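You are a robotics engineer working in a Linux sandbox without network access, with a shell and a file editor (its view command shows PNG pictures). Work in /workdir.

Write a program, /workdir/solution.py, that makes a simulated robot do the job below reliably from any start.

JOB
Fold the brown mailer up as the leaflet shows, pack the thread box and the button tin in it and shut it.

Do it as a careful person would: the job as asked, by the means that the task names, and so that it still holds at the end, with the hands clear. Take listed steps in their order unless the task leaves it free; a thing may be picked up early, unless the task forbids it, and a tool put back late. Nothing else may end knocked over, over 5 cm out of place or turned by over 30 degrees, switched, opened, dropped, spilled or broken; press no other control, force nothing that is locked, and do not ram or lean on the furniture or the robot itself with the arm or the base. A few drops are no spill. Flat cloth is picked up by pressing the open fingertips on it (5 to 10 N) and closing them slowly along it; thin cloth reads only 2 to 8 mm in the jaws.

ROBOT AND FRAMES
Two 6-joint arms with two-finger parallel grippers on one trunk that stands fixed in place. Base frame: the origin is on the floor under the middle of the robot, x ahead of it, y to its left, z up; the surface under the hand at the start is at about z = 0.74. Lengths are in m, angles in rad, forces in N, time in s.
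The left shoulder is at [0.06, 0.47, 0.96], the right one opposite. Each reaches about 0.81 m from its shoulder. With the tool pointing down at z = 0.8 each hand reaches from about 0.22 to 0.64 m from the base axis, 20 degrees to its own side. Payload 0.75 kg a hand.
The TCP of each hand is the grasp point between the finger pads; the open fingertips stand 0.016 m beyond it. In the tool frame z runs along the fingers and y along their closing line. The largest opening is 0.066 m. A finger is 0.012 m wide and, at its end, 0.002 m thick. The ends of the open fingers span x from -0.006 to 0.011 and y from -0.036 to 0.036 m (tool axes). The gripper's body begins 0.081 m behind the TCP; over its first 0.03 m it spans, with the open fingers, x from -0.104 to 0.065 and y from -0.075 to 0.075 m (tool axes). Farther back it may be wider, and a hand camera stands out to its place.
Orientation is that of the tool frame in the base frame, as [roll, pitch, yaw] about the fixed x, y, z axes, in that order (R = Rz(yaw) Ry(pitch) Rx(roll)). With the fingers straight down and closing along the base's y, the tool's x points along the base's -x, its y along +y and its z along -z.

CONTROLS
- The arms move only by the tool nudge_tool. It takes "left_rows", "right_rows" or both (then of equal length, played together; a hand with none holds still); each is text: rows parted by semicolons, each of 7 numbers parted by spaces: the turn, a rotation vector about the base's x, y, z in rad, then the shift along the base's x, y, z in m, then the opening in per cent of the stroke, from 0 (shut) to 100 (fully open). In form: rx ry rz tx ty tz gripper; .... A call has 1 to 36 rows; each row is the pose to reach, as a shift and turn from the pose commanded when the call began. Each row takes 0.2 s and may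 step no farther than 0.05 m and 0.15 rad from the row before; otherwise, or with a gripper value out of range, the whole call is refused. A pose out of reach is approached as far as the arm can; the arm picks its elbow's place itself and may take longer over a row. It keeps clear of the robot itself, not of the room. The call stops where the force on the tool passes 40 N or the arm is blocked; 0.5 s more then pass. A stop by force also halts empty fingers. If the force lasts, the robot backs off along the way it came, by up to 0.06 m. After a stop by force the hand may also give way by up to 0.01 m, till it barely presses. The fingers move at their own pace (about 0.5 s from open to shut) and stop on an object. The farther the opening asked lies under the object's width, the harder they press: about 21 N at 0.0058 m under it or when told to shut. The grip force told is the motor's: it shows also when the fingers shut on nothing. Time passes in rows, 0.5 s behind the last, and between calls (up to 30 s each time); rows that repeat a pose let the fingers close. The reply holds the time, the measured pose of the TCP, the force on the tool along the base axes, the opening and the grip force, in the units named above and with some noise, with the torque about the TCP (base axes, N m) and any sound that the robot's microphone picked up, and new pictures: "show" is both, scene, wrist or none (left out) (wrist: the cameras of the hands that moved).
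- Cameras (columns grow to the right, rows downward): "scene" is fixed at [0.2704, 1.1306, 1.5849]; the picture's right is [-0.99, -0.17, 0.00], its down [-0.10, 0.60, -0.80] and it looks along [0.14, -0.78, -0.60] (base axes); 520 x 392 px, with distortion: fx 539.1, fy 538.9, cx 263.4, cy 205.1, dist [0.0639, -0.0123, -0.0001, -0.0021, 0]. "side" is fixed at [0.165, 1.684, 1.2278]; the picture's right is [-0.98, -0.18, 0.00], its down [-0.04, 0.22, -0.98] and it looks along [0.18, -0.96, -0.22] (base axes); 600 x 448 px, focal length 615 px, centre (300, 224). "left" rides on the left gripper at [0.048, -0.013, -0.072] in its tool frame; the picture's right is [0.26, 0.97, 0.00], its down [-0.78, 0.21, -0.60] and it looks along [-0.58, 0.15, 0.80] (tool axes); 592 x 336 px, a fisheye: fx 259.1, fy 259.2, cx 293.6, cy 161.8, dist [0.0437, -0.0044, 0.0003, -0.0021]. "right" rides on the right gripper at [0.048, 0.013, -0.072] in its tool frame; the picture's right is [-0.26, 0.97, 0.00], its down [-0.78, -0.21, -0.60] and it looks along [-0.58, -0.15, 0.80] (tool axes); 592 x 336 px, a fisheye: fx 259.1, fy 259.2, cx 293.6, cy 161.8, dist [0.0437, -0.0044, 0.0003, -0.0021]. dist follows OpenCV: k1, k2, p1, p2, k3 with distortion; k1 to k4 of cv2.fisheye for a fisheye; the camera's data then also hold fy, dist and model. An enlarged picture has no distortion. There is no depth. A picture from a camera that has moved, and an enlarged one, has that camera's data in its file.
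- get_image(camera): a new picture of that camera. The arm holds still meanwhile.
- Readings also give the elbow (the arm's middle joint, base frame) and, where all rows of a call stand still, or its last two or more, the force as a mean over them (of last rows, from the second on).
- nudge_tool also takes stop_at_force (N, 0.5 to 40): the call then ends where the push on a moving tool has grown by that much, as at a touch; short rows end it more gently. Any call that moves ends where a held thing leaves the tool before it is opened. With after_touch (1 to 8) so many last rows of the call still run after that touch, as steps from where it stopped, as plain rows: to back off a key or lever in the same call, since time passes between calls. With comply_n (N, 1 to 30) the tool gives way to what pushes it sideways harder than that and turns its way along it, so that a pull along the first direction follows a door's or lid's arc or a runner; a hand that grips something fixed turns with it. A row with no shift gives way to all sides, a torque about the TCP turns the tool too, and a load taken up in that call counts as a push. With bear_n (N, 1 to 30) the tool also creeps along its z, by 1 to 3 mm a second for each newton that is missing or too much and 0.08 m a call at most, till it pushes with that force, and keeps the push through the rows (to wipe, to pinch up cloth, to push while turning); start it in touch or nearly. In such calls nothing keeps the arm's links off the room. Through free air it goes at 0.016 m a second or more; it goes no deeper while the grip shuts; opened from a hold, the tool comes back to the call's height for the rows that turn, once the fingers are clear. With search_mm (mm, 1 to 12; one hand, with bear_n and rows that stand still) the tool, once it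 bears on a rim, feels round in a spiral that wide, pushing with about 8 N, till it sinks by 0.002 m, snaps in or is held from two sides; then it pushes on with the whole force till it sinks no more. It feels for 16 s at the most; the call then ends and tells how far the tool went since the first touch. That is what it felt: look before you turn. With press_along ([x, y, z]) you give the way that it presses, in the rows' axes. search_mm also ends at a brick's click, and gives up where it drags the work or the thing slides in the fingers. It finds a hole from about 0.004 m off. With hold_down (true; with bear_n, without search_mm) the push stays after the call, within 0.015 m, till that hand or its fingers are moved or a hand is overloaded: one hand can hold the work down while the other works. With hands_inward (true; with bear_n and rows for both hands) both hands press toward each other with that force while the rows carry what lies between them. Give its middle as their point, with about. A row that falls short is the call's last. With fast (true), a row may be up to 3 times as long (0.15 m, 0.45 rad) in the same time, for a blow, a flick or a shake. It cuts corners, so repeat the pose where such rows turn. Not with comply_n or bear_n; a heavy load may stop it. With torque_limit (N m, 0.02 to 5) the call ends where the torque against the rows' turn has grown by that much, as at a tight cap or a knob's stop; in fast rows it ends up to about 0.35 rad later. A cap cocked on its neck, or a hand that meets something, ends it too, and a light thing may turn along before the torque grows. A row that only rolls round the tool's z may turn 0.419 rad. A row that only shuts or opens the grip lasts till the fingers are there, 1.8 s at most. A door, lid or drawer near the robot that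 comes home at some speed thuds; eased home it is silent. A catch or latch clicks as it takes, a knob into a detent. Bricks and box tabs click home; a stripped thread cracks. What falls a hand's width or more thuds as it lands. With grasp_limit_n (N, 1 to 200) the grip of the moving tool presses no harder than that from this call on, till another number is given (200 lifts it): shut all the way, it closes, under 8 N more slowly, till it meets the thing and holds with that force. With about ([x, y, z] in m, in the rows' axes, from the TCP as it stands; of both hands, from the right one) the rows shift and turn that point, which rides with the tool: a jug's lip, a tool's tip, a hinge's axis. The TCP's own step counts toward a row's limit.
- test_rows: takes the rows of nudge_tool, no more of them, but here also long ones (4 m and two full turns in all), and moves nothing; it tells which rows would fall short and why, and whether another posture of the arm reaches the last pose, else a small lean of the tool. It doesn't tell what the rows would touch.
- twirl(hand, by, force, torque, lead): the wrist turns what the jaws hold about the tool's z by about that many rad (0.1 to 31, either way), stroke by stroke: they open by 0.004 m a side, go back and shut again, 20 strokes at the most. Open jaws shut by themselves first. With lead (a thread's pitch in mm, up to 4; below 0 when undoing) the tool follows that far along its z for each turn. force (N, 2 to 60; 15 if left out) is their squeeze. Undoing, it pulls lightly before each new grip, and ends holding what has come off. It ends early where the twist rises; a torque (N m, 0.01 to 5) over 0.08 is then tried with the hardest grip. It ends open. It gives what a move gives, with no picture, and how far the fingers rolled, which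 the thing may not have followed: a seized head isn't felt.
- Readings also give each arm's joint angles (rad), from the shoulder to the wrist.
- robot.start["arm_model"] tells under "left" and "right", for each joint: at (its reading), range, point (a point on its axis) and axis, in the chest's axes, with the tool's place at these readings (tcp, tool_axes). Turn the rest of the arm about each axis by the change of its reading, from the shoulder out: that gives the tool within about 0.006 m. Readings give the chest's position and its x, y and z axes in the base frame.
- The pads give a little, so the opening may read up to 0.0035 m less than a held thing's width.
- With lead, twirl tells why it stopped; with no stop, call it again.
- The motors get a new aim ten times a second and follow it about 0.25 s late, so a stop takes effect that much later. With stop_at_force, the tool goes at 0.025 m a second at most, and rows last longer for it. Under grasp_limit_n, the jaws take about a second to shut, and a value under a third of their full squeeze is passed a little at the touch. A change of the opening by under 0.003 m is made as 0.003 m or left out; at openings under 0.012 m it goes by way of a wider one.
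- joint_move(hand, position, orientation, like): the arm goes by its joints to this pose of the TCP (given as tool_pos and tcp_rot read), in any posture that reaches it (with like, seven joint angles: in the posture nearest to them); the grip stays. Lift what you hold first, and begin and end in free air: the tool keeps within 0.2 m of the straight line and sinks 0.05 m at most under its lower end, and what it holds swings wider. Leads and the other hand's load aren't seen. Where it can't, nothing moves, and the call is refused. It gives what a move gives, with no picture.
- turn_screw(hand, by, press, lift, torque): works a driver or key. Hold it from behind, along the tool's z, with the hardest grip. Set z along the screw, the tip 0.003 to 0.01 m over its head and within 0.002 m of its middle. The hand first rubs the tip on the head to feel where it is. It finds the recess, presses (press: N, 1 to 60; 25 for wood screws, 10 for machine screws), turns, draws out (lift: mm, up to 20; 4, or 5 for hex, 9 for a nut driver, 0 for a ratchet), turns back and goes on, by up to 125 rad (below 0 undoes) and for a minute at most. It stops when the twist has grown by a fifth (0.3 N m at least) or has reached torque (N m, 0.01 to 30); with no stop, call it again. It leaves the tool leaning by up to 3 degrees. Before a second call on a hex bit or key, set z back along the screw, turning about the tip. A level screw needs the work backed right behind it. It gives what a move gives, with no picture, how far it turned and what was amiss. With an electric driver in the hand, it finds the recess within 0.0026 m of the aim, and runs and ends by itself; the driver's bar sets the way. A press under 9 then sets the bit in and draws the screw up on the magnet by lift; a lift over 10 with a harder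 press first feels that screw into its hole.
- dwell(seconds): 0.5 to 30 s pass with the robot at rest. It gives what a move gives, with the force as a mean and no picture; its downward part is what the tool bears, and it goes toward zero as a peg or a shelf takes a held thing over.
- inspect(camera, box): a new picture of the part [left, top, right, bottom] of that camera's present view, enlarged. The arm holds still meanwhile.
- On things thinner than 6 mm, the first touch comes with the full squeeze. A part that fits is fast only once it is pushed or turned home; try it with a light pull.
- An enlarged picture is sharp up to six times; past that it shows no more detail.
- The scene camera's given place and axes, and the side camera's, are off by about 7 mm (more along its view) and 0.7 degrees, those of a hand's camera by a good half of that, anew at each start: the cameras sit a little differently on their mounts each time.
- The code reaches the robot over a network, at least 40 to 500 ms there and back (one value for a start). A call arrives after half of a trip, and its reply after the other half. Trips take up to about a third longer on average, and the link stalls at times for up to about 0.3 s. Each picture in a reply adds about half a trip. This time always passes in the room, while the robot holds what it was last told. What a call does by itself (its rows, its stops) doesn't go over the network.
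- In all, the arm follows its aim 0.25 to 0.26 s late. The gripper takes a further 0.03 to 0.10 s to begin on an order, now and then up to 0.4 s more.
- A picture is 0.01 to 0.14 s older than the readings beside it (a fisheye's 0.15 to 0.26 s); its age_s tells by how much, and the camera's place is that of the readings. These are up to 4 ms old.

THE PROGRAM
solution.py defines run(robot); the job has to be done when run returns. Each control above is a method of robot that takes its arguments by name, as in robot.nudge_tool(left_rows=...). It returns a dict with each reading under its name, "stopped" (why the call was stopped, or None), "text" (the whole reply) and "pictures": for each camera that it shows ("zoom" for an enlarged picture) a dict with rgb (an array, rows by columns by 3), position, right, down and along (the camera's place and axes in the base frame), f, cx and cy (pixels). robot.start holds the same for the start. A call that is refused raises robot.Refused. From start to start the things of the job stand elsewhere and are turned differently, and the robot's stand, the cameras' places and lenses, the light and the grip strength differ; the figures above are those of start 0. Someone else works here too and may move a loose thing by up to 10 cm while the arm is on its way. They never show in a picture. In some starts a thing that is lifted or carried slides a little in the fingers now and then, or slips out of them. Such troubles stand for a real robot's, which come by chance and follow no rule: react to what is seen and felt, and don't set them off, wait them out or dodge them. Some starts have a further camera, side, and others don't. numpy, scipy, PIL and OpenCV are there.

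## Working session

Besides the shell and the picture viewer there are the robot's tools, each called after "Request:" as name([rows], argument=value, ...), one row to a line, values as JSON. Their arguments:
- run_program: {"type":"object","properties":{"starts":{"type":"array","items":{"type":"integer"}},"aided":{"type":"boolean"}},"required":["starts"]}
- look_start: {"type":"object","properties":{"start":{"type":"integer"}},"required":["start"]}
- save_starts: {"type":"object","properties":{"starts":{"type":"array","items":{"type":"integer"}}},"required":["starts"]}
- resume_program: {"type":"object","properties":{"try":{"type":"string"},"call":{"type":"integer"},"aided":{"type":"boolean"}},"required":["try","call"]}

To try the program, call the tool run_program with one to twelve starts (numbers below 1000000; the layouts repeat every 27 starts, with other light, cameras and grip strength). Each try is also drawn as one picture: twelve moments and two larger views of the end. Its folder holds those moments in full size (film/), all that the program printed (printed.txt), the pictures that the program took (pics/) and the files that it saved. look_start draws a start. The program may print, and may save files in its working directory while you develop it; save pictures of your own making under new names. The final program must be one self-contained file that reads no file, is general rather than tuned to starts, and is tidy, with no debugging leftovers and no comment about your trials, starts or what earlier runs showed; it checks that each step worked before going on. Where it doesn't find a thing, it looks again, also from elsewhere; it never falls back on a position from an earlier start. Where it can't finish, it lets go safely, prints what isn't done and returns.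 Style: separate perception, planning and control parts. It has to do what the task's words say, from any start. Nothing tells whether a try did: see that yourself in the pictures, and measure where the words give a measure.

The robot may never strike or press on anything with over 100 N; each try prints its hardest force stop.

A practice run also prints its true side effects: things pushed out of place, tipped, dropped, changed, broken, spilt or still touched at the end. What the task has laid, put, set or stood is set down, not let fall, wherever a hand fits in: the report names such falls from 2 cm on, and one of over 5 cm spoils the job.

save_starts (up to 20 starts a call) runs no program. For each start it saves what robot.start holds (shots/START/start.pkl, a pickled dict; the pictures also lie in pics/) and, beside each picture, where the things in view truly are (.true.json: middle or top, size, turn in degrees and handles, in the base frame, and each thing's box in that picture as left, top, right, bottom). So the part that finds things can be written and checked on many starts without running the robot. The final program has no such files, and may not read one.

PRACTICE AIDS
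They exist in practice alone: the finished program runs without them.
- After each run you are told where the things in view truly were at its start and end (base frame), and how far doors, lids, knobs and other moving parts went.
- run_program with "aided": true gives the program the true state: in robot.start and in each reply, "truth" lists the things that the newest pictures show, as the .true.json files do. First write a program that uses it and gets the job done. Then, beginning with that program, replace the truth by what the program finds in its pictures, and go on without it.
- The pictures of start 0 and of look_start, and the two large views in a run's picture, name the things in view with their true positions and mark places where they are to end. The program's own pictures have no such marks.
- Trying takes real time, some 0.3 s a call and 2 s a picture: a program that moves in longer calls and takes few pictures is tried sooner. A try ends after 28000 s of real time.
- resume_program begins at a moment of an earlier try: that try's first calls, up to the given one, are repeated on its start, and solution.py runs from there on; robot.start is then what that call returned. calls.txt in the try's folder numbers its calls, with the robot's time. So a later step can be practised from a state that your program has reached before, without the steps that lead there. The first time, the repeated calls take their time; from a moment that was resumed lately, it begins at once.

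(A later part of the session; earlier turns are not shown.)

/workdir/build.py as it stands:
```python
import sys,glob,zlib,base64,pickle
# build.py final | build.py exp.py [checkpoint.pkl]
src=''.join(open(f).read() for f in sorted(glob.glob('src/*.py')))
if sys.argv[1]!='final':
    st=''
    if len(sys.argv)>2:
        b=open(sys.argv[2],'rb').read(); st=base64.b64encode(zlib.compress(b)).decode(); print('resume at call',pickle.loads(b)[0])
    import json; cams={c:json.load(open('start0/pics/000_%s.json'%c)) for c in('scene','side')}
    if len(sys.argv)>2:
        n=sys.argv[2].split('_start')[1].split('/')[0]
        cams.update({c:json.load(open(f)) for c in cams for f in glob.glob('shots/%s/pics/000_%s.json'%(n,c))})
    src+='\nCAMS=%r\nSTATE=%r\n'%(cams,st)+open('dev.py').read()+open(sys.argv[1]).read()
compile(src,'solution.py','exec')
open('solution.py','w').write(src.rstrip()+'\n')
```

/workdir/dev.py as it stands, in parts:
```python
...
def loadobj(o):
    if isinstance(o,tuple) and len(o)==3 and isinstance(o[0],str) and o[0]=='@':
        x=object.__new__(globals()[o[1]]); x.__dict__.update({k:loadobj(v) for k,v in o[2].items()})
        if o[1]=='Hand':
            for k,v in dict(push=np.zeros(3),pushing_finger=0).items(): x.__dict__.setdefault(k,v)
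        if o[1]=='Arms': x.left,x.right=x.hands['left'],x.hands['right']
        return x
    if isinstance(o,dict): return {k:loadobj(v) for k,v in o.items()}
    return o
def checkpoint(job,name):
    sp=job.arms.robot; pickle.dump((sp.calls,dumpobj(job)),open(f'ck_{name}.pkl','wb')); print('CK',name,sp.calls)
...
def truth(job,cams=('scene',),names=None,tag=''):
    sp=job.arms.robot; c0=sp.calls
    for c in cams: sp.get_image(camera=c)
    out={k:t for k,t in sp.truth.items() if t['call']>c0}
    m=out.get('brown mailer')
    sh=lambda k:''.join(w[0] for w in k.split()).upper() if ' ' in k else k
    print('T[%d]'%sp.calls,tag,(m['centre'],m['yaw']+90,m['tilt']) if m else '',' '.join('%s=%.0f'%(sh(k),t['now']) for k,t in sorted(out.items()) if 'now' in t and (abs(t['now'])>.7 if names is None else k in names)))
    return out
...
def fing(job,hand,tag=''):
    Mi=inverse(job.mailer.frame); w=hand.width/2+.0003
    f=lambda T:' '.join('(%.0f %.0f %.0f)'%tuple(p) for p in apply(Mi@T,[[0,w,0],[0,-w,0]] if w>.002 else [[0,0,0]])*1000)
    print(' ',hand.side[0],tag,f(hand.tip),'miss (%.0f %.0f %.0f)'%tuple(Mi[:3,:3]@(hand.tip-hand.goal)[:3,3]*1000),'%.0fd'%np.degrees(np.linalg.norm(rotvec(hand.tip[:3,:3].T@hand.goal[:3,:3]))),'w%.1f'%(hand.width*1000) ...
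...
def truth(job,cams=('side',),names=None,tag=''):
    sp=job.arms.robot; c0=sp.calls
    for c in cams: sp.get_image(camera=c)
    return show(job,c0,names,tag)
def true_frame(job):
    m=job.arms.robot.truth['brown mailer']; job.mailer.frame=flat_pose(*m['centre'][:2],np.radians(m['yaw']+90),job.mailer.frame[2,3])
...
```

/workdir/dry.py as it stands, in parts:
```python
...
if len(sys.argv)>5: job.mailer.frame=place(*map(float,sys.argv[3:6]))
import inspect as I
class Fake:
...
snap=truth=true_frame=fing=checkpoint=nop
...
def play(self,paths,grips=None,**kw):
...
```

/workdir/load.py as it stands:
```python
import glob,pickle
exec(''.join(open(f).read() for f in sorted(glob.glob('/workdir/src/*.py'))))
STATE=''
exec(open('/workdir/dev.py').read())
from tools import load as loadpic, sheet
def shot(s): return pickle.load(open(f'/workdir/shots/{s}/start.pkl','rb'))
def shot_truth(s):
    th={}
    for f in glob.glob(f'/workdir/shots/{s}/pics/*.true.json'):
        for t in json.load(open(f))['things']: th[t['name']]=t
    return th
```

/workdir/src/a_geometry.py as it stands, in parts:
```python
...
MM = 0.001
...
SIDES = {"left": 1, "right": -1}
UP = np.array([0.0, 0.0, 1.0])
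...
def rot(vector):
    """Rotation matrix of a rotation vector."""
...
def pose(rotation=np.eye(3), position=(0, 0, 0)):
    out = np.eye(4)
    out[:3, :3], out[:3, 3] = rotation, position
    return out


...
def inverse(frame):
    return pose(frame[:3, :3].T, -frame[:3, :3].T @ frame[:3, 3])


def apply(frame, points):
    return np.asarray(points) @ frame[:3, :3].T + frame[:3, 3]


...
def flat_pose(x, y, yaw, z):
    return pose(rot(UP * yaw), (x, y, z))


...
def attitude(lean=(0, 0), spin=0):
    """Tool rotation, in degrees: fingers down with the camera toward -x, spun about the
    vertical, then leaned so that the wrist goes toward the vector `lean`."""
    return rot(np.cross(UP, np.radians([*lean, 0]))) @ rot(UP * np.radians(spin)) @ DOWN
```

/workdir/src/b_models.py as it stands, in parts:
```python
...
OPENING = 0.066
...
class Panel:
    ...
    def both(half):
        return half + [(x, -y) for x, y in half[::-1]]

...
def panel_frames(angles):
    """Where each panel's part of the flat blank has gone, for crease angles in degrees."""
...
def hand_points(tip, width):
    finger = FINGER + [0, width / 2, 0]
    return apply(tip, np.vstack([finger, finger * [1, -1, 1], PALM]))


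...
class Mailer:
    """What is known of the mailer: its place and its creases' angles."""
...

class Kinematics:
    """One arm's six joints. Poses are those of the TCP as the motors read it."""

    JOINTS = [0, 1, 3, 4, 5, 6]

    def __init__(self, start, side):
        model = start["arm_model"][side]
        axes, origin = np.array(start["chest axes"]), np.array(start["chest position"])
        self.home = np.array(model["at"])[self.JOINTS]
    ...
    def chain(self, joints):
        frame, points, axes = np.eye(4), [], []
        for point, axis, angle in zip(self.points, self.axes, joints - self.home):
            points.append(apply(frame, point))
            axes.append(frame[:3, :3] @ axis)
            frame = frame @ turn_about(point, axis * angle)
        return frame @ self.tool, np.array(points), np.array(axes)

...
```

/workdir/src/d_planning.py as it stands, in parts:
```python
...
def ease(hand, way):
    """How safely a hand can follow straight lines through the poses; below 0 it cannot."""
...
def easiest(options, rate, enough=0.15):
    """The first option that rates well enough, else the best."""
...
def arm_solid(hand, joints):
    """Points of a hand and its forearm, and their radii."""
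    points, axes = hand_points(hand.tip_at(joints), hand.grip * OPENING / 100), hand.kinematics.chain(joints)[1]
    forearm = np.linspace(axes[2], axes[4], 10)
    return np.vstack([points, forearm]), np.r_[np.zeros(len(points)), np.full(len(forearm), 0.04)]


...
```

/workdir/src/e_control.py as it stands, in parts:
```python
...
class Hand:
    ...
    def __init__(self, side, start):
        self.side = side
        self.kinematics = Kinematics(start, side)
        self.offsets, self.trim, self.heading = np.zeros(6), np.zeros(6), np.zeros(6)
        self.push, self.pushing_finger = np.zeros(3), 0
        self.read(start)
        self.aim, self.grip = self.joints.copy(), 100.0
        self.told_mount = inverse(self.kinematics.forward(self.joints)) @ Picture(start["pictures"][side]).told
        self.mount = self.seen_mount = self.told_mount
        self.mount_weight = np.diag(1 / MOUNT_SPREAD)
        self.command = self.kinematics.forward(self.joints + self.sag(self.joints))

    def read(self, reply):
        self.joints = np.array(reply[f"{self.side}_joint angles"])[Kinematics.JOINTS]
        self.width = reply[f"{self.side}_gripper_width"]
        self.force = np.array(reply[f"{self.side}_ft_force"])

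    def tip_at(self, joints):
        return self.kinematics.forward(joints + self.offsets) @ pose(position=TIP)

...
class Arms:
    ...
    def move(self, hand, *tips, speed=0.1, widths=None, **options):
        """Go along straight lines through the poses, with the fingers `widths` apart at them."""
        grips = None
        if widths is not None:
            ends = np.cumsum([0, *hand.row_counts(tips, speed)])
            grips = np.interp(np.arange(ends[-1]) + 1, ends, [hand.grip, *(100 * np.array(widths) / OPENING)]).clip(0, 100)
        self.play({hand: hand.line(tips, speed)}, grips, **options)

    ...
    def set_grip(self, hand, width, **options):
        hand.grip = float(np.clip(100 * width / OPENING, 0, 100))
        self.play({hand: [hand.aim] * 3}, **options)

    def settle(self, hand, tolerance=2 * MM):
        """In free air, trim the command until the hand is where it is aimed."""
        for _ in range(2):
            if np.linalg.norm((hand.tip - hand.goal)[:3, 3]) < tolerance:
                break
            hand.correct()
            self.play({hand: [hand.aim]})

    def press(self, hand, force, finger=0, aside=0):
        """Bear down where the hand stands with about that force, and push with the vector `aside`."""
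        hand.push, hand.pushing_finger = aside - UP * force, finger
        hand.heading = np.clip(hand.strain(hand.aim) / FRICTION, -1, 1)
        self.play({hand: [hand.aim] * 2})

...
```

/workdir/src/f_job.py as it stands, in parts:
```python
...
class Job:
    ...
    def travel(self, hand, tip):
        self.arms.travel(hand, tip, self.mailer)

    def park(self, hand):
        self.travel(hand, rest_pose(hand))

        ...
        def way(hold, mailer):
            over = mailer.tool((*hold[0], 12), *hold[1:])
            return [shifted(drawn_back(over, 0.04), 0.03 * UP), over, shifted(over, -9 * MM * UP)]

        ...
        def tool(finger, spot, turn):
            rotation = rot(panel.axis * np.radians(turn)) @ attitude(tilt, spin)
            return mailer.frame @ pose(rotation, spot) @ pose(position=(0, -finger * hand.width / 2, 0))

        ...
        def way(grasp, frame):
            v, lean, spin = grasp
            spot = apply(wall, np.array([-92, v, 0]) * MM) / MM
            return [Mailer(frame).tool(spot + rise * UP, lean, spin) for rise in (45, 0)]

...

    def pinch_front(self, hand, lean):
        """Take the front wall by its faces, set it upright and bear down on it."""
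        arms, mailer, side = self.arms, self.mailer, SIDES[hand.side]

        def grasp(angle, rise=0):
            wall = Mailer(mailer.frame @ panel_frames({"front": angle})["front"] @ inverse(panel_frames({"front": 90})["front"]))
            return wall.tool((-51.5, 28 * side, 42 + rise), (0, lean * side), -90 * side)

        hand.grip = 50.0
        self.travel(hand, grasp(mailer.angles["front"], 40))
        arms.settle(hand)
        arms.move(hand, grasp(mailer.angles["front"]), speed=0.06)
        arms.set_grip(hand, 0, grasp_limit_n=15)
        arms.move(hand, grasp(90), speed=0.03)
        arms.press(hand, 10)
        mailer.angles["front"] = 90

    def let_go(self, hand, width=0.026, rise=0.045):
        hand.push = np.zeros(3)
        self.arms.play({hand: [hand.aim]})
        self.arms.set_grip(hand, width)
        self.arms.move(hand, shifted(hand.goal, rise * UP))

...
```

```bash
cd /workdir; ls runs/055_start20 runs/055_start20/pics | head -80; cat sheet.py; cat tools.py; cat att.py; cat lg2.py
```

```text
runs/055_start20:
calls.txt
ck_box.pkl
ck_end.pkl
ck_rup.pkl
film
film.png
log.pkl
pics
printed.txt
solution.py

runs/055_start20/pics:
434_left.json
434_left.png
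440_side.json
440_side.png
448_side.json
448_side.png
451_zoom.json
451_zoom.png
455_side.json
455_side.png
458_side.json
458_side.png
464_side.json
464_side.png
467_side.json
467_side.png
469_side.json
469_side.png
473_side.json
473_side.png
476_side.json
476_side.png
480_side.json
480_side.png
482_side.json
482_side.png
491_zoom.json
491_zoom.png
492_zoom.json
492_zoom.png
import sys,glob,os
from tools import sheet
# sheet.py run [cols] [width] [from] [to] [pattern]
a=sys.argv+[None]*6; d=sorted(glob.glob('runs/%03d_*'%int(a[1])))[0]
f=sorted(glob.glob(d+'/pics/*%s.png'%(a[6] or 'zoom*')))[int(a[4] or 0):int(a[5] or 99)]
print([os.path.basename(x)[:-4] for x in f]); sheet(f,'v/a.png',int(a[2] or 4),int(a[3] or 400))
import json,glob,pickle,numpy as np,cv2
from PIL import Image
def load(path):
    c=json.load(open(path[:-4]+'.json')); c['rgb']=np.array(Image.open(path).convert('RGB')); return c
def project(c,P):
    P=np.asarray(P,float); R=np.array([c['right'],c['down'],c['along']]); q=(P-np.array(c['position']))@R.T
    fx=c['f']; fy=c.get('fy',fx); m=c.get('model'); d=c.get('dist')
    if m=='fisheye':
        r=np.hypot(q[...,0],q[...,1]); th=np.arctan2(r,q[...,2]); t2=th*th
        s=th*(1+t2*(d[0]+t2*(d[1]+t2*(d[2]+t2*d[3]))))/np.maximum(r,1e-9); x=q[...,0]*s; y=q[...,1]*s
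    else:
        x=q[...,0]/q[...,2]; y=q[...,1]/q[...,2]
        if m=='radial':
            r2=x*x+y*y; k=1+r2*(d[0]+r2*(d[1]+r2*d[4])); x,y=x*k+2*d[2]*x*y+d[3]*(r2+2*x*x),y*k+d[2]*(r2+2*y*y)+2*d[3]*x*y
    return np.stack([fx*x+c['cx'],fy*y+c['cy']],-1)
def rectify(c,o,yaw,z,ur,vr,res):
    u=np.arange(ur[1],ur[0],-res); v=np.arange(vr[1],vr[0],-res); U,V=np.meshgrid(u,v,indexing='ij')
    P=np.stack([o[0]+U*np.cos(yaw)-V*np.sin(yaw),o[1]+U*np.sin(yaw)+V*np.cos(yaw),np.full_like(U,z)],-1)
    p=project(c,P).astype(np.float32); return cv2.remap(c['rgb'],p[...,0],p[...,1],cv2.INTER_CUBIC)
def sheet(files,out,cols,w=None):
    ims=[Image.open(f) if isinstance(f,str) else Image.fromarray(f) for f in files]
    if w: ims=[i.resize((w,int(i.height*w/i.width)),Image.LANCZOS) for i in ims]
    W=max(i.width for i in ims); H=max(i.height for i in ims); rows=(len(ims)+cols-1)//cols
    S=Image.new('RGB',(W*cols,H*rows))
    for k,i in enumerate(ims): S.paste(i,(W*(k%cols),H*(k//cols)))
    S.save(out)
from sim import *
import itertools
FS=FING[::3]
BP={s:np.vstack([CAM[s][::3]]+[v[::3] for v in BODY.values()])*MM for s in SIDES}
def fingers(w,act):
    a,b=(FS+[0,w/2,0])*MM,(FS+[0,w/2,0])*[1,-1,1]*MM
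    return (np.vstack([a,b]),np.zeros((0,3))) if act==0 else ((a,b) if act>0 else (b,a))
def clear(side,T,w,ang,allowed,act=0,frame=None,goods=False):
    """T in mailer frame. returns (clearance mm, who)"""
    F=panel_frames(ang); fa,fo=fingers(w,act); B=apply(T,np.vstack([BP[side],fo])); FA=apply(T,fa); best=(99,'')
    for n in PANELS:
        P=B if (n in allowed or n=='floor') else np.vstack([B,FA])
        q=apply(inverse(F[n]),P); P=P[np.abs(q[:,2])<best[0]*MM+.002]
        if len(P): best=min(best,(panel_dist(n,F[n],P).min()*1000,sh(n)))
    best=min(best,(B[:,2].min()*1000+1.5,'table'))
    W=apply(frame,B); best=min(best,(platform_dist(W)*1000-5,'plat'))
    if goods:
        k=W[:,1]<-.045
        if k.any(): best=min(best,((W[k,2].min()-TABLE_Z)*1000-30,'goods'))
    return best
def search(side,steps,frames,lus,lvs,spins,top=12,goods=False,minm=.1):
    """steps: (point mm, finger mm, width mm, angles, allowed)"""
    res=[]; h=H[side]; Z=Mailer(np.eye(4))
    for lu,lv,sp in itertools.product(lus,lvs,spins):
        Ts=[Z.tool(p,(lu,lv),sp,f(sp) if callable(f) else f) for p,f,w,a,al in steps]
        qs=[[h.joints_for(fr@T) for T in Ts] for fr in frames]
        mg=min(h.kinematics.margin(q) for r in qs for q in r)
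        if mg<minm: continue
        swing=max(np.abs(np.diff(r,axis=0)).max() for r in qs) if len(Ts)>1 else 0
        if swing>2: continue
        cl=(99,'',0)
        for k,(T,(p,f,w,a,al)) in enumerate(zip(Ts,steps)):
            f=f(sp) if callable(f) else f
            cl=min(cl,(*clear(side,T,w,a,al,int(np.sign(f)),frames[0],goods),k))
            if cl[0]<-1: break
        res.append((min(cl[0],15)+min(mg,.3)*30,cl[0],lu,lv,sp,mg,np.degrees(swing),cl[1:]))
    for r in sorted(res,reverse=True)[:top]: print('  cl %.0f lean (%d,%d) spin %d margin %.2f swing %.0f %s'%r[1:])
EARS={s+' '+e+' ear':93 for s in SIDES for e in('front','back')}
import sys
from load import *
np.set_printoptions(precision=1,suppress=True,linewidth=200)
d=glob.glob('runs/%03d_*'%int(sys.argv[1]))[0]; s=sys.argv[2]
log=pickle.load(open(d+'/log.pkl','rb')); c,o=pickle.load(open(d+'/ck_end.pkl','rb')); job=loadobj(o); A=job.arms; H=A.hands[s]; Mi=inverse(job.mailer.frame)
for e in log:
    r=e['r']
    if int(sys.argv[3])<=e['call']<=int(sys.argv[4]) and s+'_joint angles' in r:
        h=e['hands'][s]; H.read(r); H.aim=h['aim']
        print(e['call'],e['fn'][:5],e['moved'],(r['stopped'] or '')[:40],'tip',apply(Mi,H.tip[:3,3])*1000,'goal',apply(Mi,H.goal[:3,3])*1000,'cmd-meas',(h['cmd'][:3,3]-np.array(r[s+'_tool_pos']))*1000,'F',r[s+'_ft_force'],'w%.1f g%.0f'%(H.width*1000,r[s+'_grip_force']))
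```

```bash
cd /workdir; cat sim.py load.py; python3 sheet.py 55 2 700 1 3; cat runs/055_start20/printed.txt | tail -8
```

```text
from load import *
from scipy.spatial import cKDTree, ConvexHull
def surf(V,step=3.):
    V=np.array(V,float); H=ConvexHull(V); out=[]
    for s in H.simplices:
        a,b,c=V[s]; n=int(max(np.linalg.norm(b-a),np.linalg.norm(c-a),np.linalg.norm(c-b))/step)+1
        out+=[a+(b-a)*i/n+(c-a)*j/n for i in range(n+1) for j in range(n+1-i)]
    P=np.array(out); _,k=np.unique(np.round(P/step*1.3),axis=0,return_index=True); return np.vstack([V,P[k]])
def slab(*levels): return [(x-2.5,y,-h) for h,xs,ys in levels for x in xs for y in ys]
FING=surf(slab((0,(-2.4,7.5),(.3,2.5)),(62,(-26,20),(6,27)),(86,(-20,16),(6,27))),2.)
BODY={'rail':surf(slab((86,(-27,27),(-76,76)),(116,(-27,27),(-76,76))),5),'motor':surf(slab((116,(-35,30),(-25,25)),(225,(-35,30),(-28,28))),7),
      'd405':surf(slab((113,(-110,-62),(-22,22)),(158,(-100,-30),(-22,22))),6)}
CAM={s:surf(slab((80,(40,66),(-13*k-12,-13*k+12)),(105,(27,62),(-13*k-12,-13*k+12))),5) for s,k in SIDES.items()}
def parts(side,tip,w):
    P={'f+':FING+[0,w/2,0],'f-':(FING+[0,w/2,0])*[1,-1,1],'cam':CAM[side],**BODY}
    return {k:apply(tip,v*MM) for k,v in P.items()}
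def arm_points(hand,q):
    _,pts,_=hand.kinematics.chain(q); return np.linspace(pts[2],pts[4],12)
def panel_dist(name,frame,P):
    q=apply(inverse(frame),P); o=PANELS[name].outline[:,:2]; a=o; d=np.roll(o,-1,0)-o
    t=np.clip(((q[:,None,:2]-a)*d).sum(-1)/(d*d).sum(-1),0,1); e=np.linalg.norm(q[:,None,:2]-a-t[...,None]*d,axis=-1).min(1)
    e=np.where(inside_outline(PANELS[name].outline,q),0,e); z=np.abs(q[:,2])-.0015
    return np.where(e>0,np.hypot(e,np.maximum(z,0)),z)
def platform_dist(P):
    return np.hypot(np.maximum(P[:,0]-.17,0),np.maximum(P[:,2]-.833,0)+np.maximum(.785-P[:,2],0)).min()
def contacts(side,tip,w,frame,angles,limit=6,skip=()):
    out={}; F=panel_frames(angles)
    for k,P in parts(side,tip,w).items():
        z=(P[:,2].min()-TABLE_Z)*1000
        if z<limit and k[0]!='f': out[k,'table']=z
        d=platform_dist(P)*1000
        if d<12: out[k,'PLAT']=d
        c=P.mean(0); r=np.linalg.norm(P-c,axis=1).max()
        for n in PANELS:
            if n in skip: continue
            f=frame@F[n]
            if panel_dist(n,f,c[None])[0]>r+limit*MM: continue
            d=panel_dist(n,f,P).min()*1000
            if d<limit: out[k,n]=d
    return out
def hand_gap(a,b):
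    A=np.vstack(list(parts(*a).values())); B=np.vstack(list(parts(*b).values()))
    return cKDTree(A).query(B[::2])[0].min()*1000
def sh(n): return ''.join(w[0] for w in n.split()).upper() if ' ' in n else n
def fmt(c): return ' '.join('%s/%s:%.0f'%(k,sh(n),d) for (k,n),d in c.items())
H={s:Hand(s,shot(20)) for s in SIDES}
def place(x,y,yaw=0): return flat_pose(x,y,np.radians(yaw),TABLE_Z+.0015)
import glob,pickle
exec(''.join(open(f).read() for f in sorted(glob.glob('/workdir/src/*.py'))))
STATE=''
exec(open('/workdir/dev.py').read())
from tools import load as loadpic, sheet
def shot(s): return pickle.load(open(f'/workdir/shots/{s}/start.pkl','rb'))
def shot_truth(s):
    th={}
    for f in glob.glob(f'/workdir/shots/{s}/pics/*.true.json'):
        for t in json.load(open(f))['things']: th[t['name']]=t
    return th
['491_zoom', '492_zoom']
  r (65, 11) (-13 -90 15) (-13 -64 13) miss (-1 1 2) 1d w25.2 F(-8 -14 3) T[404]  (359 98 742 y0 t0) BW=89 FW=88 LBE=89 LIW=85 LOW=90 LWT=95 RBE=89 RFE=89 RIW=71 ROW=89 RWT=91
  r sq (-11 -86 13) (-11 -77 14) miss (1 3 2) 1d w8.5 F(9 16 -2) T[406]  (359 100 742 y1 t0) BW=89 FW=88 LBE=89 LIW=85 LOW=90 LWT=94 RBE=90 RFE=90 RIW=112 ROW=90 RWT=68
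  r grip (-10 -87 39) (-10 -78 39) miss (-0 3 7) 1d w8.4 F(-1 -1 1) T[410]  (358 99 743 y0 t1) BW=89 FW=89 LBE=89 LIW=85 LOW=90 LWT=94 RBE=90 RFE=90 RIW=110 ROW=90 RWT=70
  [411] heard: click
  r drag (-10 -87 35) (-10 -78 35) miss (0 3 14) 2d w8.7 F(-2 -5 29) T[412]  (357 99 741 y0 t0) BW=89 FW=89 LBE=89 LIW=85 LOW=90 LWT=94 RBE=90 RFE=90 RIW=99 ROW=90 RWT=81
T[422]  (359 96 741 y1 t0) BW=89 FW=89 LBE=89 LIW=85 LLW=16 LOW=90 LWT=94 RWT=81
CK box 422
CK end 422
```

View /workdir/v/a.png

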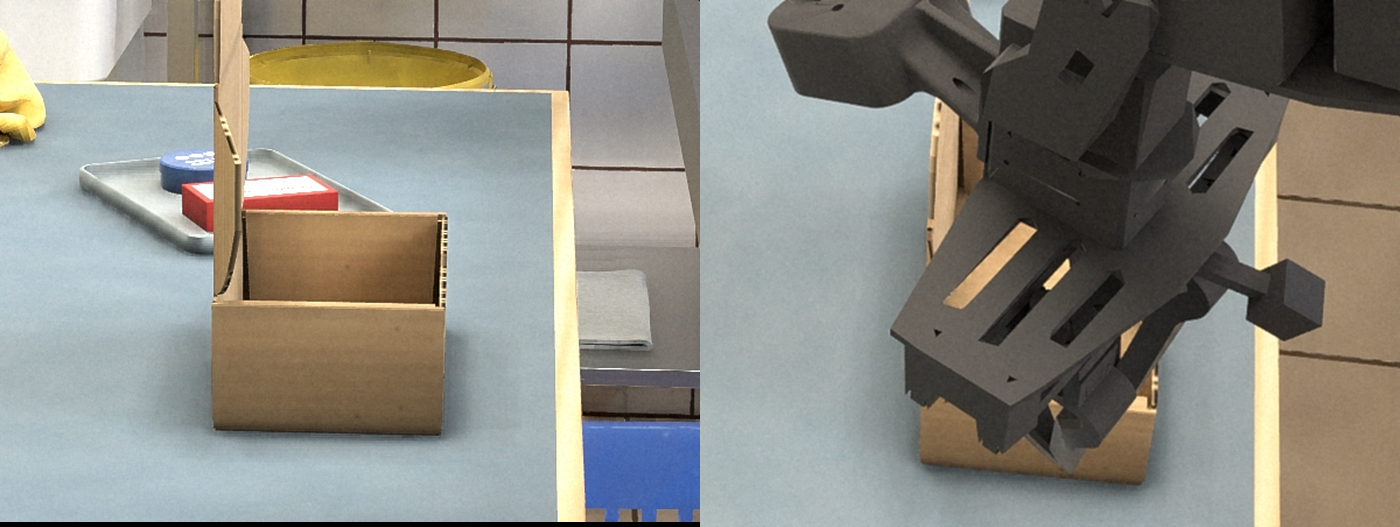

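```bash
cd /workdir
python3 - <<'E'
from load import *
t=shot_truth(20)
for k,v in t.items():
    if 'now' not in v: print(k,{a:b for a,b in v.items() if a not in('name','box')})
E
python3 - <<'E'
import re
s=open('/workdir/src/b_models.py').read()
s=s.replace('''class Kinematics:''','''class Good:
    """A thing to pack. Its frame is in the middle of its underside, with x along its length."""

    def __init__(self, name, size, round_):
        self.name, self.size, self.round = name, np.array(size) * MM, round_
        self.frame = None

    def corners(self):
        return (np.array([(x, y, z) for x in (-0.5, 0, 0.5) for y in (-0.5, 0.5) for z in (0, 1)])) * self.size


class Kinematics:''')
open('/workdir/src/b_models.py','w').write(s)
s=open('/workdir/src/d_planning.py').read()
s=s.replace('''    points, axes = hand_points(hand.tip_at(joints), hand.grip * OPENING / 100), hand.kinematics.chain(joints)[1]
''','''    tip, axes = hand.tip_at(joints), hand.kinematics.chain(joints)[1]
    points = np.vstack([hand_points(tip, hand.grip * OPENING / 100), apply(tip, hand.load)])
''')
open('/workdir/src/d_planning.py','w').write(s)
s=open('/workdir/src/e_control.py').read()
s=s.replace('''        self.push, self.pushing_finger = np.zeros(3), 0
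''','''        self.push, self.pushing_finger = np.zeros(3), 0
        self.load = np.zeros((0, 3))  # points of what the hand carries
''')
open('/workdir/src/e_control.py','w').write(s)
s=open('/workdir/dev.py').read()
s=s.replace("dict(push=np.zeros(3),pushing_finger=0)","dict(push=np.zeros(3),pushing_finger=0,load=np.zeros((0,3)))")
open('/workdir/dev.py','w').write(s)
s=open('/workdir/src/f_job.py').read()
s=s.replace('''    def pinch_front(self, hand, lean):''','''    def pinch_front(self, hand, lean, height=42):''').replace("28 * side, 42 + rise)","28 * side, height + rise)")
s+='''

    def pack(self, good, v):
        """Carry a good from the tray to the mailer's floor."""
        arms, hand, mailer = self.arms, self.arms.right, self.mailer
        width = good.size[1]

        def grasp(turn, lean, rise):
            return good.frame @ pose(rot(UP * np.radians(turn))) @ pose(attitude((-lean, 0), 180), UP * (7 + rise) * MM)

        def place(rise):
            return mailer.tool((3, v, 8.5 + rise), (-17, -2), 180)

        grasps = [(turn, lean) for lean in (17, 9, 0) for turn in range(0, 360, 30 if good.round else 180)]
        turn, lean = easiest(grasps, lambda g: ease(hand, [grasp(*g, 80), grasp(*g, 0)]), 0.25)
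        print(turn, lean)
        hand.grip = 100.0
        self.travel(hand, grasp(turn, lean, 60))
        arms.move(hand, grasp(turn, lean, 20))
        arms.settle(hand)
        arms.move(hand, grasp(turn, lean, 0), speed=0.05)
        arms.set_grip(hand, width + 4 * MM)
        arms.set_grip(hand, 0, grasp_limit_n=7)
        fing(self, hand, 'grasp'); print(arms.reply['right_grip_force'])
        hand.load = apply(inverse(hand.goal) @ good.frame, good.corners())
        arms.move(hand, grasp(turn, lean, 80))
        self.travel(hand, place(80))
        arms.settle(hand)
        fing(self, hand, 'over'); snap(self, ('side',))
        arms.move(hand, place(10), speed=0.07)
        arms.settle(hand)
        arms.move(hand, place(-2), speed=0.02)
        fing(self, hand, 'down')
        arms.set_grip(hand, width + 6 * MM)
        hand.load = np.zeros((0, 3))
        arms.move(hand, place(65))

    def push_over(self):
        """Slide the first good to the left with the shut fingers, to make room for the second."""
        arms, hand, mailer = self.arms, self.arms.right, self.mailer
        arms.set_grip(hand, 0)
        arms.move(hand, mailer.tool((3, -52, 70), (-17, 0), 180), mailer.tool((3, -52, 9), (-17, 0), 180))
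        arms.move(hand, mailer.tool((3, -20, 9), (-17, -10), 180), mailer.tool((3, 20, 9), (-17, -22), 180), speed=0.05)
        fing(self, hand, 'pushed')
        arms.move(hand, mailer.tool((3, 5, 15), (-17, -20), 180), mailer.tool((0, -20, 85), (-17, -15), 180))

    def fold_wing(self, hand):
        """Sweep a wing round with one finger, then squeeze it toward the lid with both."""
        arms, mailer, side = self.arms, self.mailer, SIDES[hand.side]

        def finger(angle, width, radius=35):
            sine, cosine = np.sin(np.radians(angle)), np.cos(np.radians(angle))
            spot = (51.5 - radius * sine + 3 * cosine, side * (76.8 + radius * cosine + 3 * sine), 117)
            return mailer.tool(spot, (0, 60 * side), -90 * side, -side * width / 2)

        def follow(*way, **options):
            arms.move(hand, *(finger(*stop) for stop in way), widths=[stop[1] * MM for stop in way], **options)
            fing(self, hand, way[-1]); truth(self)

        hand.grip = 100 * 42 * MM / OPENING
        self.travel(hand, finger(-18, 42, 85))
        follow((-25, 42))
        arms.settle(hand)
        follow((0, 42), (25, 42), (50, 42), speed=0.05, grasp_limit_n=200)
        follow((75, 42), (100, 42), speed=0.05)
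        follow((125, 33), (150, 22), speed=0.03)
        snap(self, at=(0, 0, .1))
        arms.robot.dwell(seconds=6)
        follow((125, 36), (100, 44), (75, 44), (45, 44, 70), speed=0.06)
        mailer.angles[f"{hand.side} wing"] = 90

    def fold_tuck(self):
        """Pinch the tuck flap from the side and turn it about its crease."""
        arms, hand, mailer = self.arms, self.arms.right, self.mailer

        def grasp(angle, v=-57):
            tuck = panel_frames({**mailer.angles, "tuck": angle})["tuck"] @ inverse(panel_frames({"back": 90})["tuck"])
            return Mailer(mailer.frame @ tuck).tool((51.5, v, 186), (0, -88), -90)

        hand.grip = 60.0
        self.travel(hand, grasp(0, -110))
        arms.settle(hand)
        arms.move(hand, grasp(0), speed=0.06)
        arms.set_grip(hand, 0, grasp_limit_n=200)
        fing(self, hand, 'pinch'); truth(self)
        arms.move(hand, *map(grasp, (20, 40, 60)), speed=0.06)
        fing(self, hand, 60); truth(self)
        arms.move(hand, *map(grasp, (85, 110)), speed=0.06)
        fing(self, hand, 110); snap(self, at=(0, 0, .1))
        arms.robot.dwell(seconds=3)
        arms.move(hand, *map(grasp, (85, 65)), speed=0.08)
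        arms.set_grip(hand, 0.03)
        arms.move(hand, grasp(65, -120))
        truth(self)
        mailer.angles["tuck"] = 65

    def leave_front(self, hand):
        """Let go of the front wall and draw the hand out from under the tuck flap."""
        arms, mailer = self.arms, self.mailer
        hand.push = np.zeros(3)
        arms.play({hand: [hand.aim]})
        arms.set_grip(hand, 0.012)
        arms.move(hand, *(mailer.tool((-45, 28, z), (0, 0), -90, 33) for z in (42, 75)), widths=[OPENING] * 2, speed=0.05)

    def shut_lid(self):
        """Take lid and tuck flap across their corner, lead the flap in behind the front wall and press the lid down."""
        arms, hand, mailer = self.arms, self.arms.left, self.mailer

        def spots(lid, tuck, radius=30):
            frames = panel_frames({**mailer.angles, "lid": lid, "tuck": tuck})
            return [apply(frames[name], np.array([210.2 + r, 15, -1.5]) * MM) / MM for name, r in (("tuck", radius), ("lid", -radius))]

        def front_finger(lid, tuck, width, rise=0):
            return mailer.tool(spots(lid, tuck, 32)[0] + rise * UP, (15, 10), -90, -width / 2), width * MM

        def corner(lid, tuck):
            front, rear = spots(lid, tuck)
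            return mailer.tool((front + rear) / 2, (90 - lid - tuck / 2, 0), -90), np.linalg.norm(front - rear) * MM

        def rear_finger(lid, lean, width, rise=0):
            return mailer.tool(spots(lid, 90)[1] + rise * UP, (-lean, 0), -90, width / 2), width * MM

        def follow(*way, **options):
            arms.move(hand, *(tip for tip, _ in way), widths=[width for _, width in way], **options)
            fing(self, hand); snap(self, ('side',), at=(0, 0, .1))

        hand.grip = 100.0
        self.travel(hand, front_finger(0, 60, 66, 30)[0])
        arms.settle(hand)
        follow(front_finger(0, 65, 66), front_finger(6, 90, 60), speed=0.04)
        follow(front_finger(14, 104, 48), corner(22, 114), speed=0.03)
        follow(corner(35, 120), corner(50, 120), speed=0.04)
        follow(corner(60, 120), corner(68, 118), speed=0.03)
        follow(rear_finger(72, 28, 50), rear_finger(80, 15, 66), speed=0.03)
        follow(rear_finger(92, 5, 66), speed=0.02)
        arms.press(hand, 8, 1)
        arms.robot.dwell(seconds=8)
        fing(self, hand); truth(self)
        hand.push = np.zeros(3)
        follow(rear_finger(90, 5, 66, 60), speed=0.04)
'''
open('/workdir/src/f_job.py','w').write(s)
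E
cat > exp.py <<'E'
def goods(job):
    T=job.arms.robot.truth; out=[]
    for n,size,r in(('thread box',(80,46,18),False),('button tin',(53,53,17),True)):
        g=Good(n,size,r); t=T[n] if 'centre' in T[n] else TR[n]; g.frame=flat_pose(*t['centre'][:2],np.radians(t.get('yaw',0)),t['centre'][2]-g.size[2]/2); out.append(g)
    return out
def where(job):
    truth(job,('right','scene')); T=job.arms.robot.truth; Mi=inverse(job.mailer.frame)
    for n in('thread box','button tin'):
        if 'centre' in T[n]: print('   ',n,T[n]['call'],apply(Mi,T[n]['centre'])*1000,T[n].get('yaw'),T[n].get('tilt'))
def experiment(job):
    A=job.arms; L,R=A.left,A.right; M=job.mailer
    M.angles.update(front=90,back=90)
    job.travel(L,pose(attitude(spin=-30),(0.22,0.33,0.98))); truth(job); true_frame(job)
    box,tin=goods(job)
    job.pack(box,-21); where(job); job.push_over(); where(job); job.pack(tin,-23); where(job); true_frame(job)
    checkpoint(job,'packed')
    job.pinch_front(R,45); truth(job); true_frame(job)
    job.fold_wing(L); job.let_go(R); job.park(R); truth(job); true_frame(job)
    checkpoint(job,'lwing')
    job.pinch_front(L,0,27); truth(job); true_frame(job)
    job.fold_tuck(); job.fold_wing(R); job.park(R); job.leave_front(L); truth(job); true_frame(job)
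    checkpoint(job,'flaps')
    job.shut_lid(); job.park(L); snap(job)
E
sed -i "s/^import inspect as I/import inspect as I\nTR=shot_truth(20)/" dry.py
python3 dry.py exp.py runs/055_start20/ck_box.pkl
```

```text
brown mailer {'centre': [0.335, 0.095, 0.741], 'size': [0.176, 0.103, 0.003], 'yaw': -80.0, 'tilt': 0, 'foot_top_z': [0.74, 0.743]}
thread box {'centre': [0.421, -0.202, 0.753], 'size': [0.08, 0.046, 0.018], 'yaw': 24.0, 'tilt': 0, 'foot_top_z': [0.744, 0.762]}
brown mailer inside {'top': [0.339, 0.095, 0.743], 'size': [0.132, 0.076], 'yaw': -80.0}
button tin {'centre': [0.461, -0.277, 0.752], 'size': [0.053, 0.053, 0.017], 'yaw': 38.0, 'tilt': 0, 'foot_top_z': [0.744, 0.761]}
180 17
0
pack 1166 right margin 0.11 gap 170 
pack 1168 right margin 0.09 gap 196 
pack 1170 right margin 0.09 gap 200 
pack 1172 right margin 0.12 gap 170 
push_over 1179 right margin 0.21 gap 217 rail/front:1 rail/RO:-1 rail/RT:-1 rail/RI:-1 rail/RFE:-1
push_over 1181 right margin 0.25 gap 195 rail/RO:1 rail/RT:1 rail/RI:3
0 17
0
pack 1166 right margin 0.12 gap 172 
pack 1168 right margin 0.10 gap 198 
pack 1170 right margin 0.10 gap 202 
pack 1172 right margin 0.13 gap 172 
shut_lid 1271 left margin 0.73 gap 281 rail/tuck:-1
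shut_lid 1272 left margin 0.73 gap 282 rail/tuck:-1
shut_lid 1276 left margin 0.75 gap 263 rail/tuck:-1
done 187 s
```

```bash
cd /workdir; python3 - <<'E'
s=open('/workdir/src/f_job.py').read()
a=s.index("        arms.move(hand, mailer.tool((3, -20, 9), (-17, -10)"); b=s.index("    def fold_wing")
s=s[:a]+'''        arms.move(hand, mailer.tool((3, -17, 9), (-17, -4), 180), widths=[OPENING], speed=0.025, grasp_limit_n=200)
        fing(self, hand, 'pushed')
        arms.move(hand, mailer.tool((3, -22, 15), (-17, -4), 180), mailer.tool((0, -22, 85), (-17, -6), 180), widths=[0.055] * 2)

'''+s[b:]
s=s.replace("(-17, -2), 180)","(-17, -3), 180)")
open('/workdir/src/f_job.py','w').write(s)
E
python3 dry.py exp.py runs/055_start20/ck_box.pkl; python3 build.py exp.py runs/055_start20/ck_box.pkl
```

```text
180 17
0
pack 1166 right margin 0.13 gap 174 
pack 1168 right margin 0.11 gap 199 
pack 1170 right margin 0.11 gap 203 
pack 1172 right margin 0.14 gap 174 
push_over 1179 right margin 0.11 gap 201 
push_over 1181 right margin 0.15 gap 183 
0 17
0
pack 1166 right margin 0.14 gap 176 
pack 1168 right margin 0.12 gap 200 
pack 1170 right margin 0.12 gap 205 
pack 1172 right margin 0.15 gap 176 
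shut_lid 1271 left margin 0.73 gap 281 rail/tuck:-1
shut_lid 1272 left margin 0.73 gap 282 rail/tuck:-1
shut_lid 1276 left margin 0.75 gap 263 rail/tuck:-1
done 187 s
resume at call 422
```

Request:
resume_program(try="055_start20", call=422, aided=true)

```text
start 20: the program ran to its end; ended at 1056 s after 146 calls; force stops 0; side effects: none; picture: runs/056_start20/film.png
truly, at the start (base frame, m): brown mailer middle [0.335, 0.095, 0.741], turned -80.0 degrees; thread box middle [0.421, -0.202, 0.753], turned 24.0 degrees; brown mailer inside top [0.339, 0.095, 0.743], turned -80.0 degrees; button tin middle [0.461, -0.277, 0.752], turned 38.0 degrees; brown mailer back wall middle [0.415, 0.109, 0.741], turned to -0.0 degrees (shut 90.0, open 0.0); brown mailer front wall middle [0.256, 0.08, 0.741], turned to -0.0 degrees (shut 90.0, open 0.0); brown mailer left outer wall middle [0.314, 0.211, 0.741], turned to -0.0 degrees (shut 90.0, open 0.0); brown mailer right outer wall middle [0.356, -0.022, 0.741], turned to -0.0 degrees (shut 90.0, open 0.0); brown mailer left back ear middle [0.394, 0.214, 0.741], turned to 0.0 degrees (shut 90.0, open 0.0); brown mailer left front ear middle [0.238, 0.186, 0.741], turned to -0.0 degrees (shut 90.0, open 0.0); brown mailer right back ear middle [0.432, 0.003, 0.741], turned to 0.0 degrees (shut 90.0, open 0.0); brown mailer right front ear middle [0.276, -0.025, 0.741], turned to -0.0 degrees (shut 90.0, open 0.0); brown mailer left wall top middle [0.308, 0.243, 0.741], turned to -0.0 degrees (shut 90.0, open 0.0); brown mailer right wall top middle [0.362, -0.054, 0.741], turned to -0.0 degrees (shut 90.0, open 0.0); brown mailer lid middle [0.493, 0.123, 0.741], turned to -0.0 degrees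 (shut 90.0, open 0.0); brown mailer left inner wall middle [0.303, 0.275, 0.741], turned to -0.0 degrees (shut 90.0, open 0.0)
truly, at the end (base frame, m): brown mailer middle [0.344, 0.104, 0.742], turned -84.0 degrees; thread box middle [0.344, 0.149, 0.752], turned 173.0 degrees; button tin middle [0.35, 0.082, 0.752], turned 4.0 degrees; brown mailer left lid wing middle [0.336, 0.201, 0.816], turned to -19.5 degrees (shut 90.0, open 0.0); brown mailer left wall top middle [0.335, 0.189, 0.8], turned to 95.0 degrees (shut 90.0, open 0.0); brown mailer left outer wall middle [0.334, 0.192, 0.771], turned to 89.5 degrees (shut 90.0, open 0.0); brown mailer left inner wall middle [0.335, 0.185, 0.771], turned to 84.3 degrees (shut 90.0, open 0.0); goods tray middle [0.44, -0.237, 0.746], turned 28.0 degrees; brown mailer lid middle [0.345, 0.104, 0.809], turned to 79.9 degrees (shut 90.0, open 0.0); brown mailer tuck flap middle [0.296, 0.099, 0.791], turned to 98.0 degrees (shut 90.0, open 0.0); brown mailer back wall middle [0.395, 0.109, 0.771], turned to 90.8 degrees (shut 90.0, open 0.0); brown mailer front wall middle [0.292, 0.098, 0.771], turned to 89.2 degrees (shut 90.0, open 0.0); brown mailer right lid wing middle [0.357, 0.008, 0.816], turned to -19.5 degrees (shut 90.0, open 0.0); brown mailer right back ear middle [0.381, 0.022, 0.769], turned to 89.4 degrees (shut 90.0, open 0.0); brown mailer right outer wall middle [0.353, 0.016, 0.771], turned to 89.5 degrees (shut 90.0, open 0.0); brown mailer right front ear middle [0.324, 0.016, 0.77], turned to 89.4 degrees (shut 90.0, open 0.0)
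truly, parts that move: brown mailer back wall turns from 90 (shut) to 0 (open) degrees: -0 at the start, -0 to 91.3 on the way, 90.8 at the end; brown mailer front wall turns from 90 (shut) to 0 (open) degrees: -0 at the start, -0 to 90.9 on the way, 89.2 at the end; brown mailer left outer wall turns from 90 (shut) to 0 (open) degrees: -0 at the start, -0 to 89.6 on the way, 89.5 at the end; brown mailer right outer wall turns from 90 (shut) to 0 (open) degrees: -0 at the start, -0 to 90.7 on the way, 89.5 at the end; brown mailer left back ear turns from 90 (shut) to 0 (open) degrees: 0 at the start, 0 to 89.5 on the way, 89.4 at the end; brown mailer left front ear turns from 90 (shut) to 0 (open) degrees: -0 at the start, -0 to -0 on the way, -0 at the end; brown mailer right back ear turns from 90 (shut) to 0 (open) degrees: 0 at the start, 0 to 99.2 on the way, 89.4 at the end; brown mailer right front ear turns from 90 (shut) to 0 (open) degrees: -0 at the start, -0 to 99.4 on the way, 89.4 at the end
89 LIW=85 LOW=90 LWT=94 RBE=89 RFE=90 RIW=98 RWT=81
  r (50, 42) (34 -110 116) (76 -111 116) miss (8 -9 -1) 1d w41.5 F(12 3 -5) T[531]  (357 97 743 y8 t2) BW=91 FW=90 LBE=90 LIW=85 LOW=90 LWT=94 RBE=90 RFE=90 RIW=98 RLW=18 ROW=90 RWT=81
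  r (100, 42) (36 -88 121) (78 -90 121) miss (19 -16 4) 3d w41.4 F(-5 -9 2) T[533]  (357 98 744 y8 t3) BW=91 FW=91 LBE=90 LIW=85 LOW=90 LWT=94 lid=7 RBE=90 RIW=98 RLW=24 ROW=90 RWT=81
  r (150, 22) (48 -59 121) (70 -60 121) miss (17 -12 4) 2d w21.3 F(-3 -7 3) T[535]  (357 98 743 y8 t2) BW=91 FW=91 LBE=90 LIW=85 LOW=90 LWT=94 lid=8 RBE=90 RIW=98 RLW=22 RWT=81 TF=62
T[537]  (357 99 743 y8 t2) BW=91 FW=91 LBE=90 LIW=85 LOW=90 LWT=94 lid=8 RBE=90 RIW=98 RLW=22 RWT=81 TF=62
  r (45, 44, 70) (6 -132 117) (50 -132 117) miss (2 -3 0) 0d w43.7 F(10 5 -5) T[540]  (347 90 742 y1 t0) BW=91 FW=91 LBE=90 LIW=85 LOW=90 LWT=94 lid=7 RBE=90 RFE=90 RLW=18 ROW=90 RWT=81
T[545]  (352 97 741 y6 t0) BW=91 FW=90 LBE=90 LIW=85 LLW=21 LOW=90 LWT=94 RFE=90 RIW=98 RWT=81 TF=59
CK flaps 545
  l  (69 13 145) (11 14 160) miss (2 -1 4) 1d w59.5 F(10 -8 1) T[550]  (352 97 741 y6 t0) BW=91 FW=90 LBE=90 LIW=85 LLW=21 LOW=90 LWT=94 lid=6 RIW=98 RLW=8 RWT=81 TF=82
  l  (28 14 131) (-8 14 138) miss (1 -1 7) 1d w35.5 F(-7 8 3) T[552]  (352 97 741 y6 t0) BW=91 FW=90 LBE=90 LIW=85 LLW=21 LOW=90 LWT=94 lid=17 RIW=98 RLW=8 RWT=81 TF=103
  l  (3 14 116) (-28 14 104) miss (4 -1 10) 1d w32.5 F(4 -8 4) T[554]  (351 97 741 y7 t0) BW=91 FW=90 LBE=90 LIW=84 LLW=13 LOW=90 LWT=95 lid=39 RIW=93 RLW=3 RWT=87 TF=118
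  l  (-15 14 93) (-41 14 73) miss (-2 -1 7) 1d w32.4 F(0 -3 7) T[556]  (351 98 742 y6 t0) BW=91 FW=90 LBE=90 LIW=84 LLW=-6 LOW=90 LWT=95 lid=62 RFE=89 RLW=-6 RWT=95 TF=117
  l  (-10 14 84) (-74 14 65) miss (7 -1 11) 1d w66.0 F(-1 8 4) T[558]  (351 99 742 y6 t0) BW=91 FW=89 LBE=90 LIW=84 LLW=-10 LOW=90 LWT=95 lid=68 RFE=89 RIW=84 RWT=95 TF=104
  l  (-15 14 67) (-81 14 61) miss (3 -1 9) 1d w66.0 F(-4 9 4) T[560]  (351 99 742 y6 t0) BW=91 FW=89 LBE=89 LIW=84 LLW=-22 LOW=90 LWT=95 lid=84 RFE=89 RIW=84 RWT=95 TF=96
  l  (-20 17 60) (-87 17 56) miss (-3 2 3) 1d w66.0 F(2 -2 14) T[563]  (344 104 741 y6 t0) BW=91 FW=89 LBE=89 LIW=84 LLW=-25 LOW=89 LWT=95 lid=89 RFE=89 RIW=84 RWT=95 TF=90
  l  (-17 15 124) (-84 16 118) miss (1 1 3) 1d w66.0 F(1 -0 -6) T[565]  (344 104 742 y6 t0) BW=91 FW=89 LIW=84 LLW=-20 LOW=90 LWT=95 lid=80 RFE=89 RIW=84 RLW=-20 RWT=95 TF=98
T[568]  (344 104 742 y6 t0) BW=91 FW=89 LBE=89 LIW=84 LLW=-20 LOW=90 LWT=95 lid=80 RLW=-20 RWT=95 TF=98
CK end 568
```

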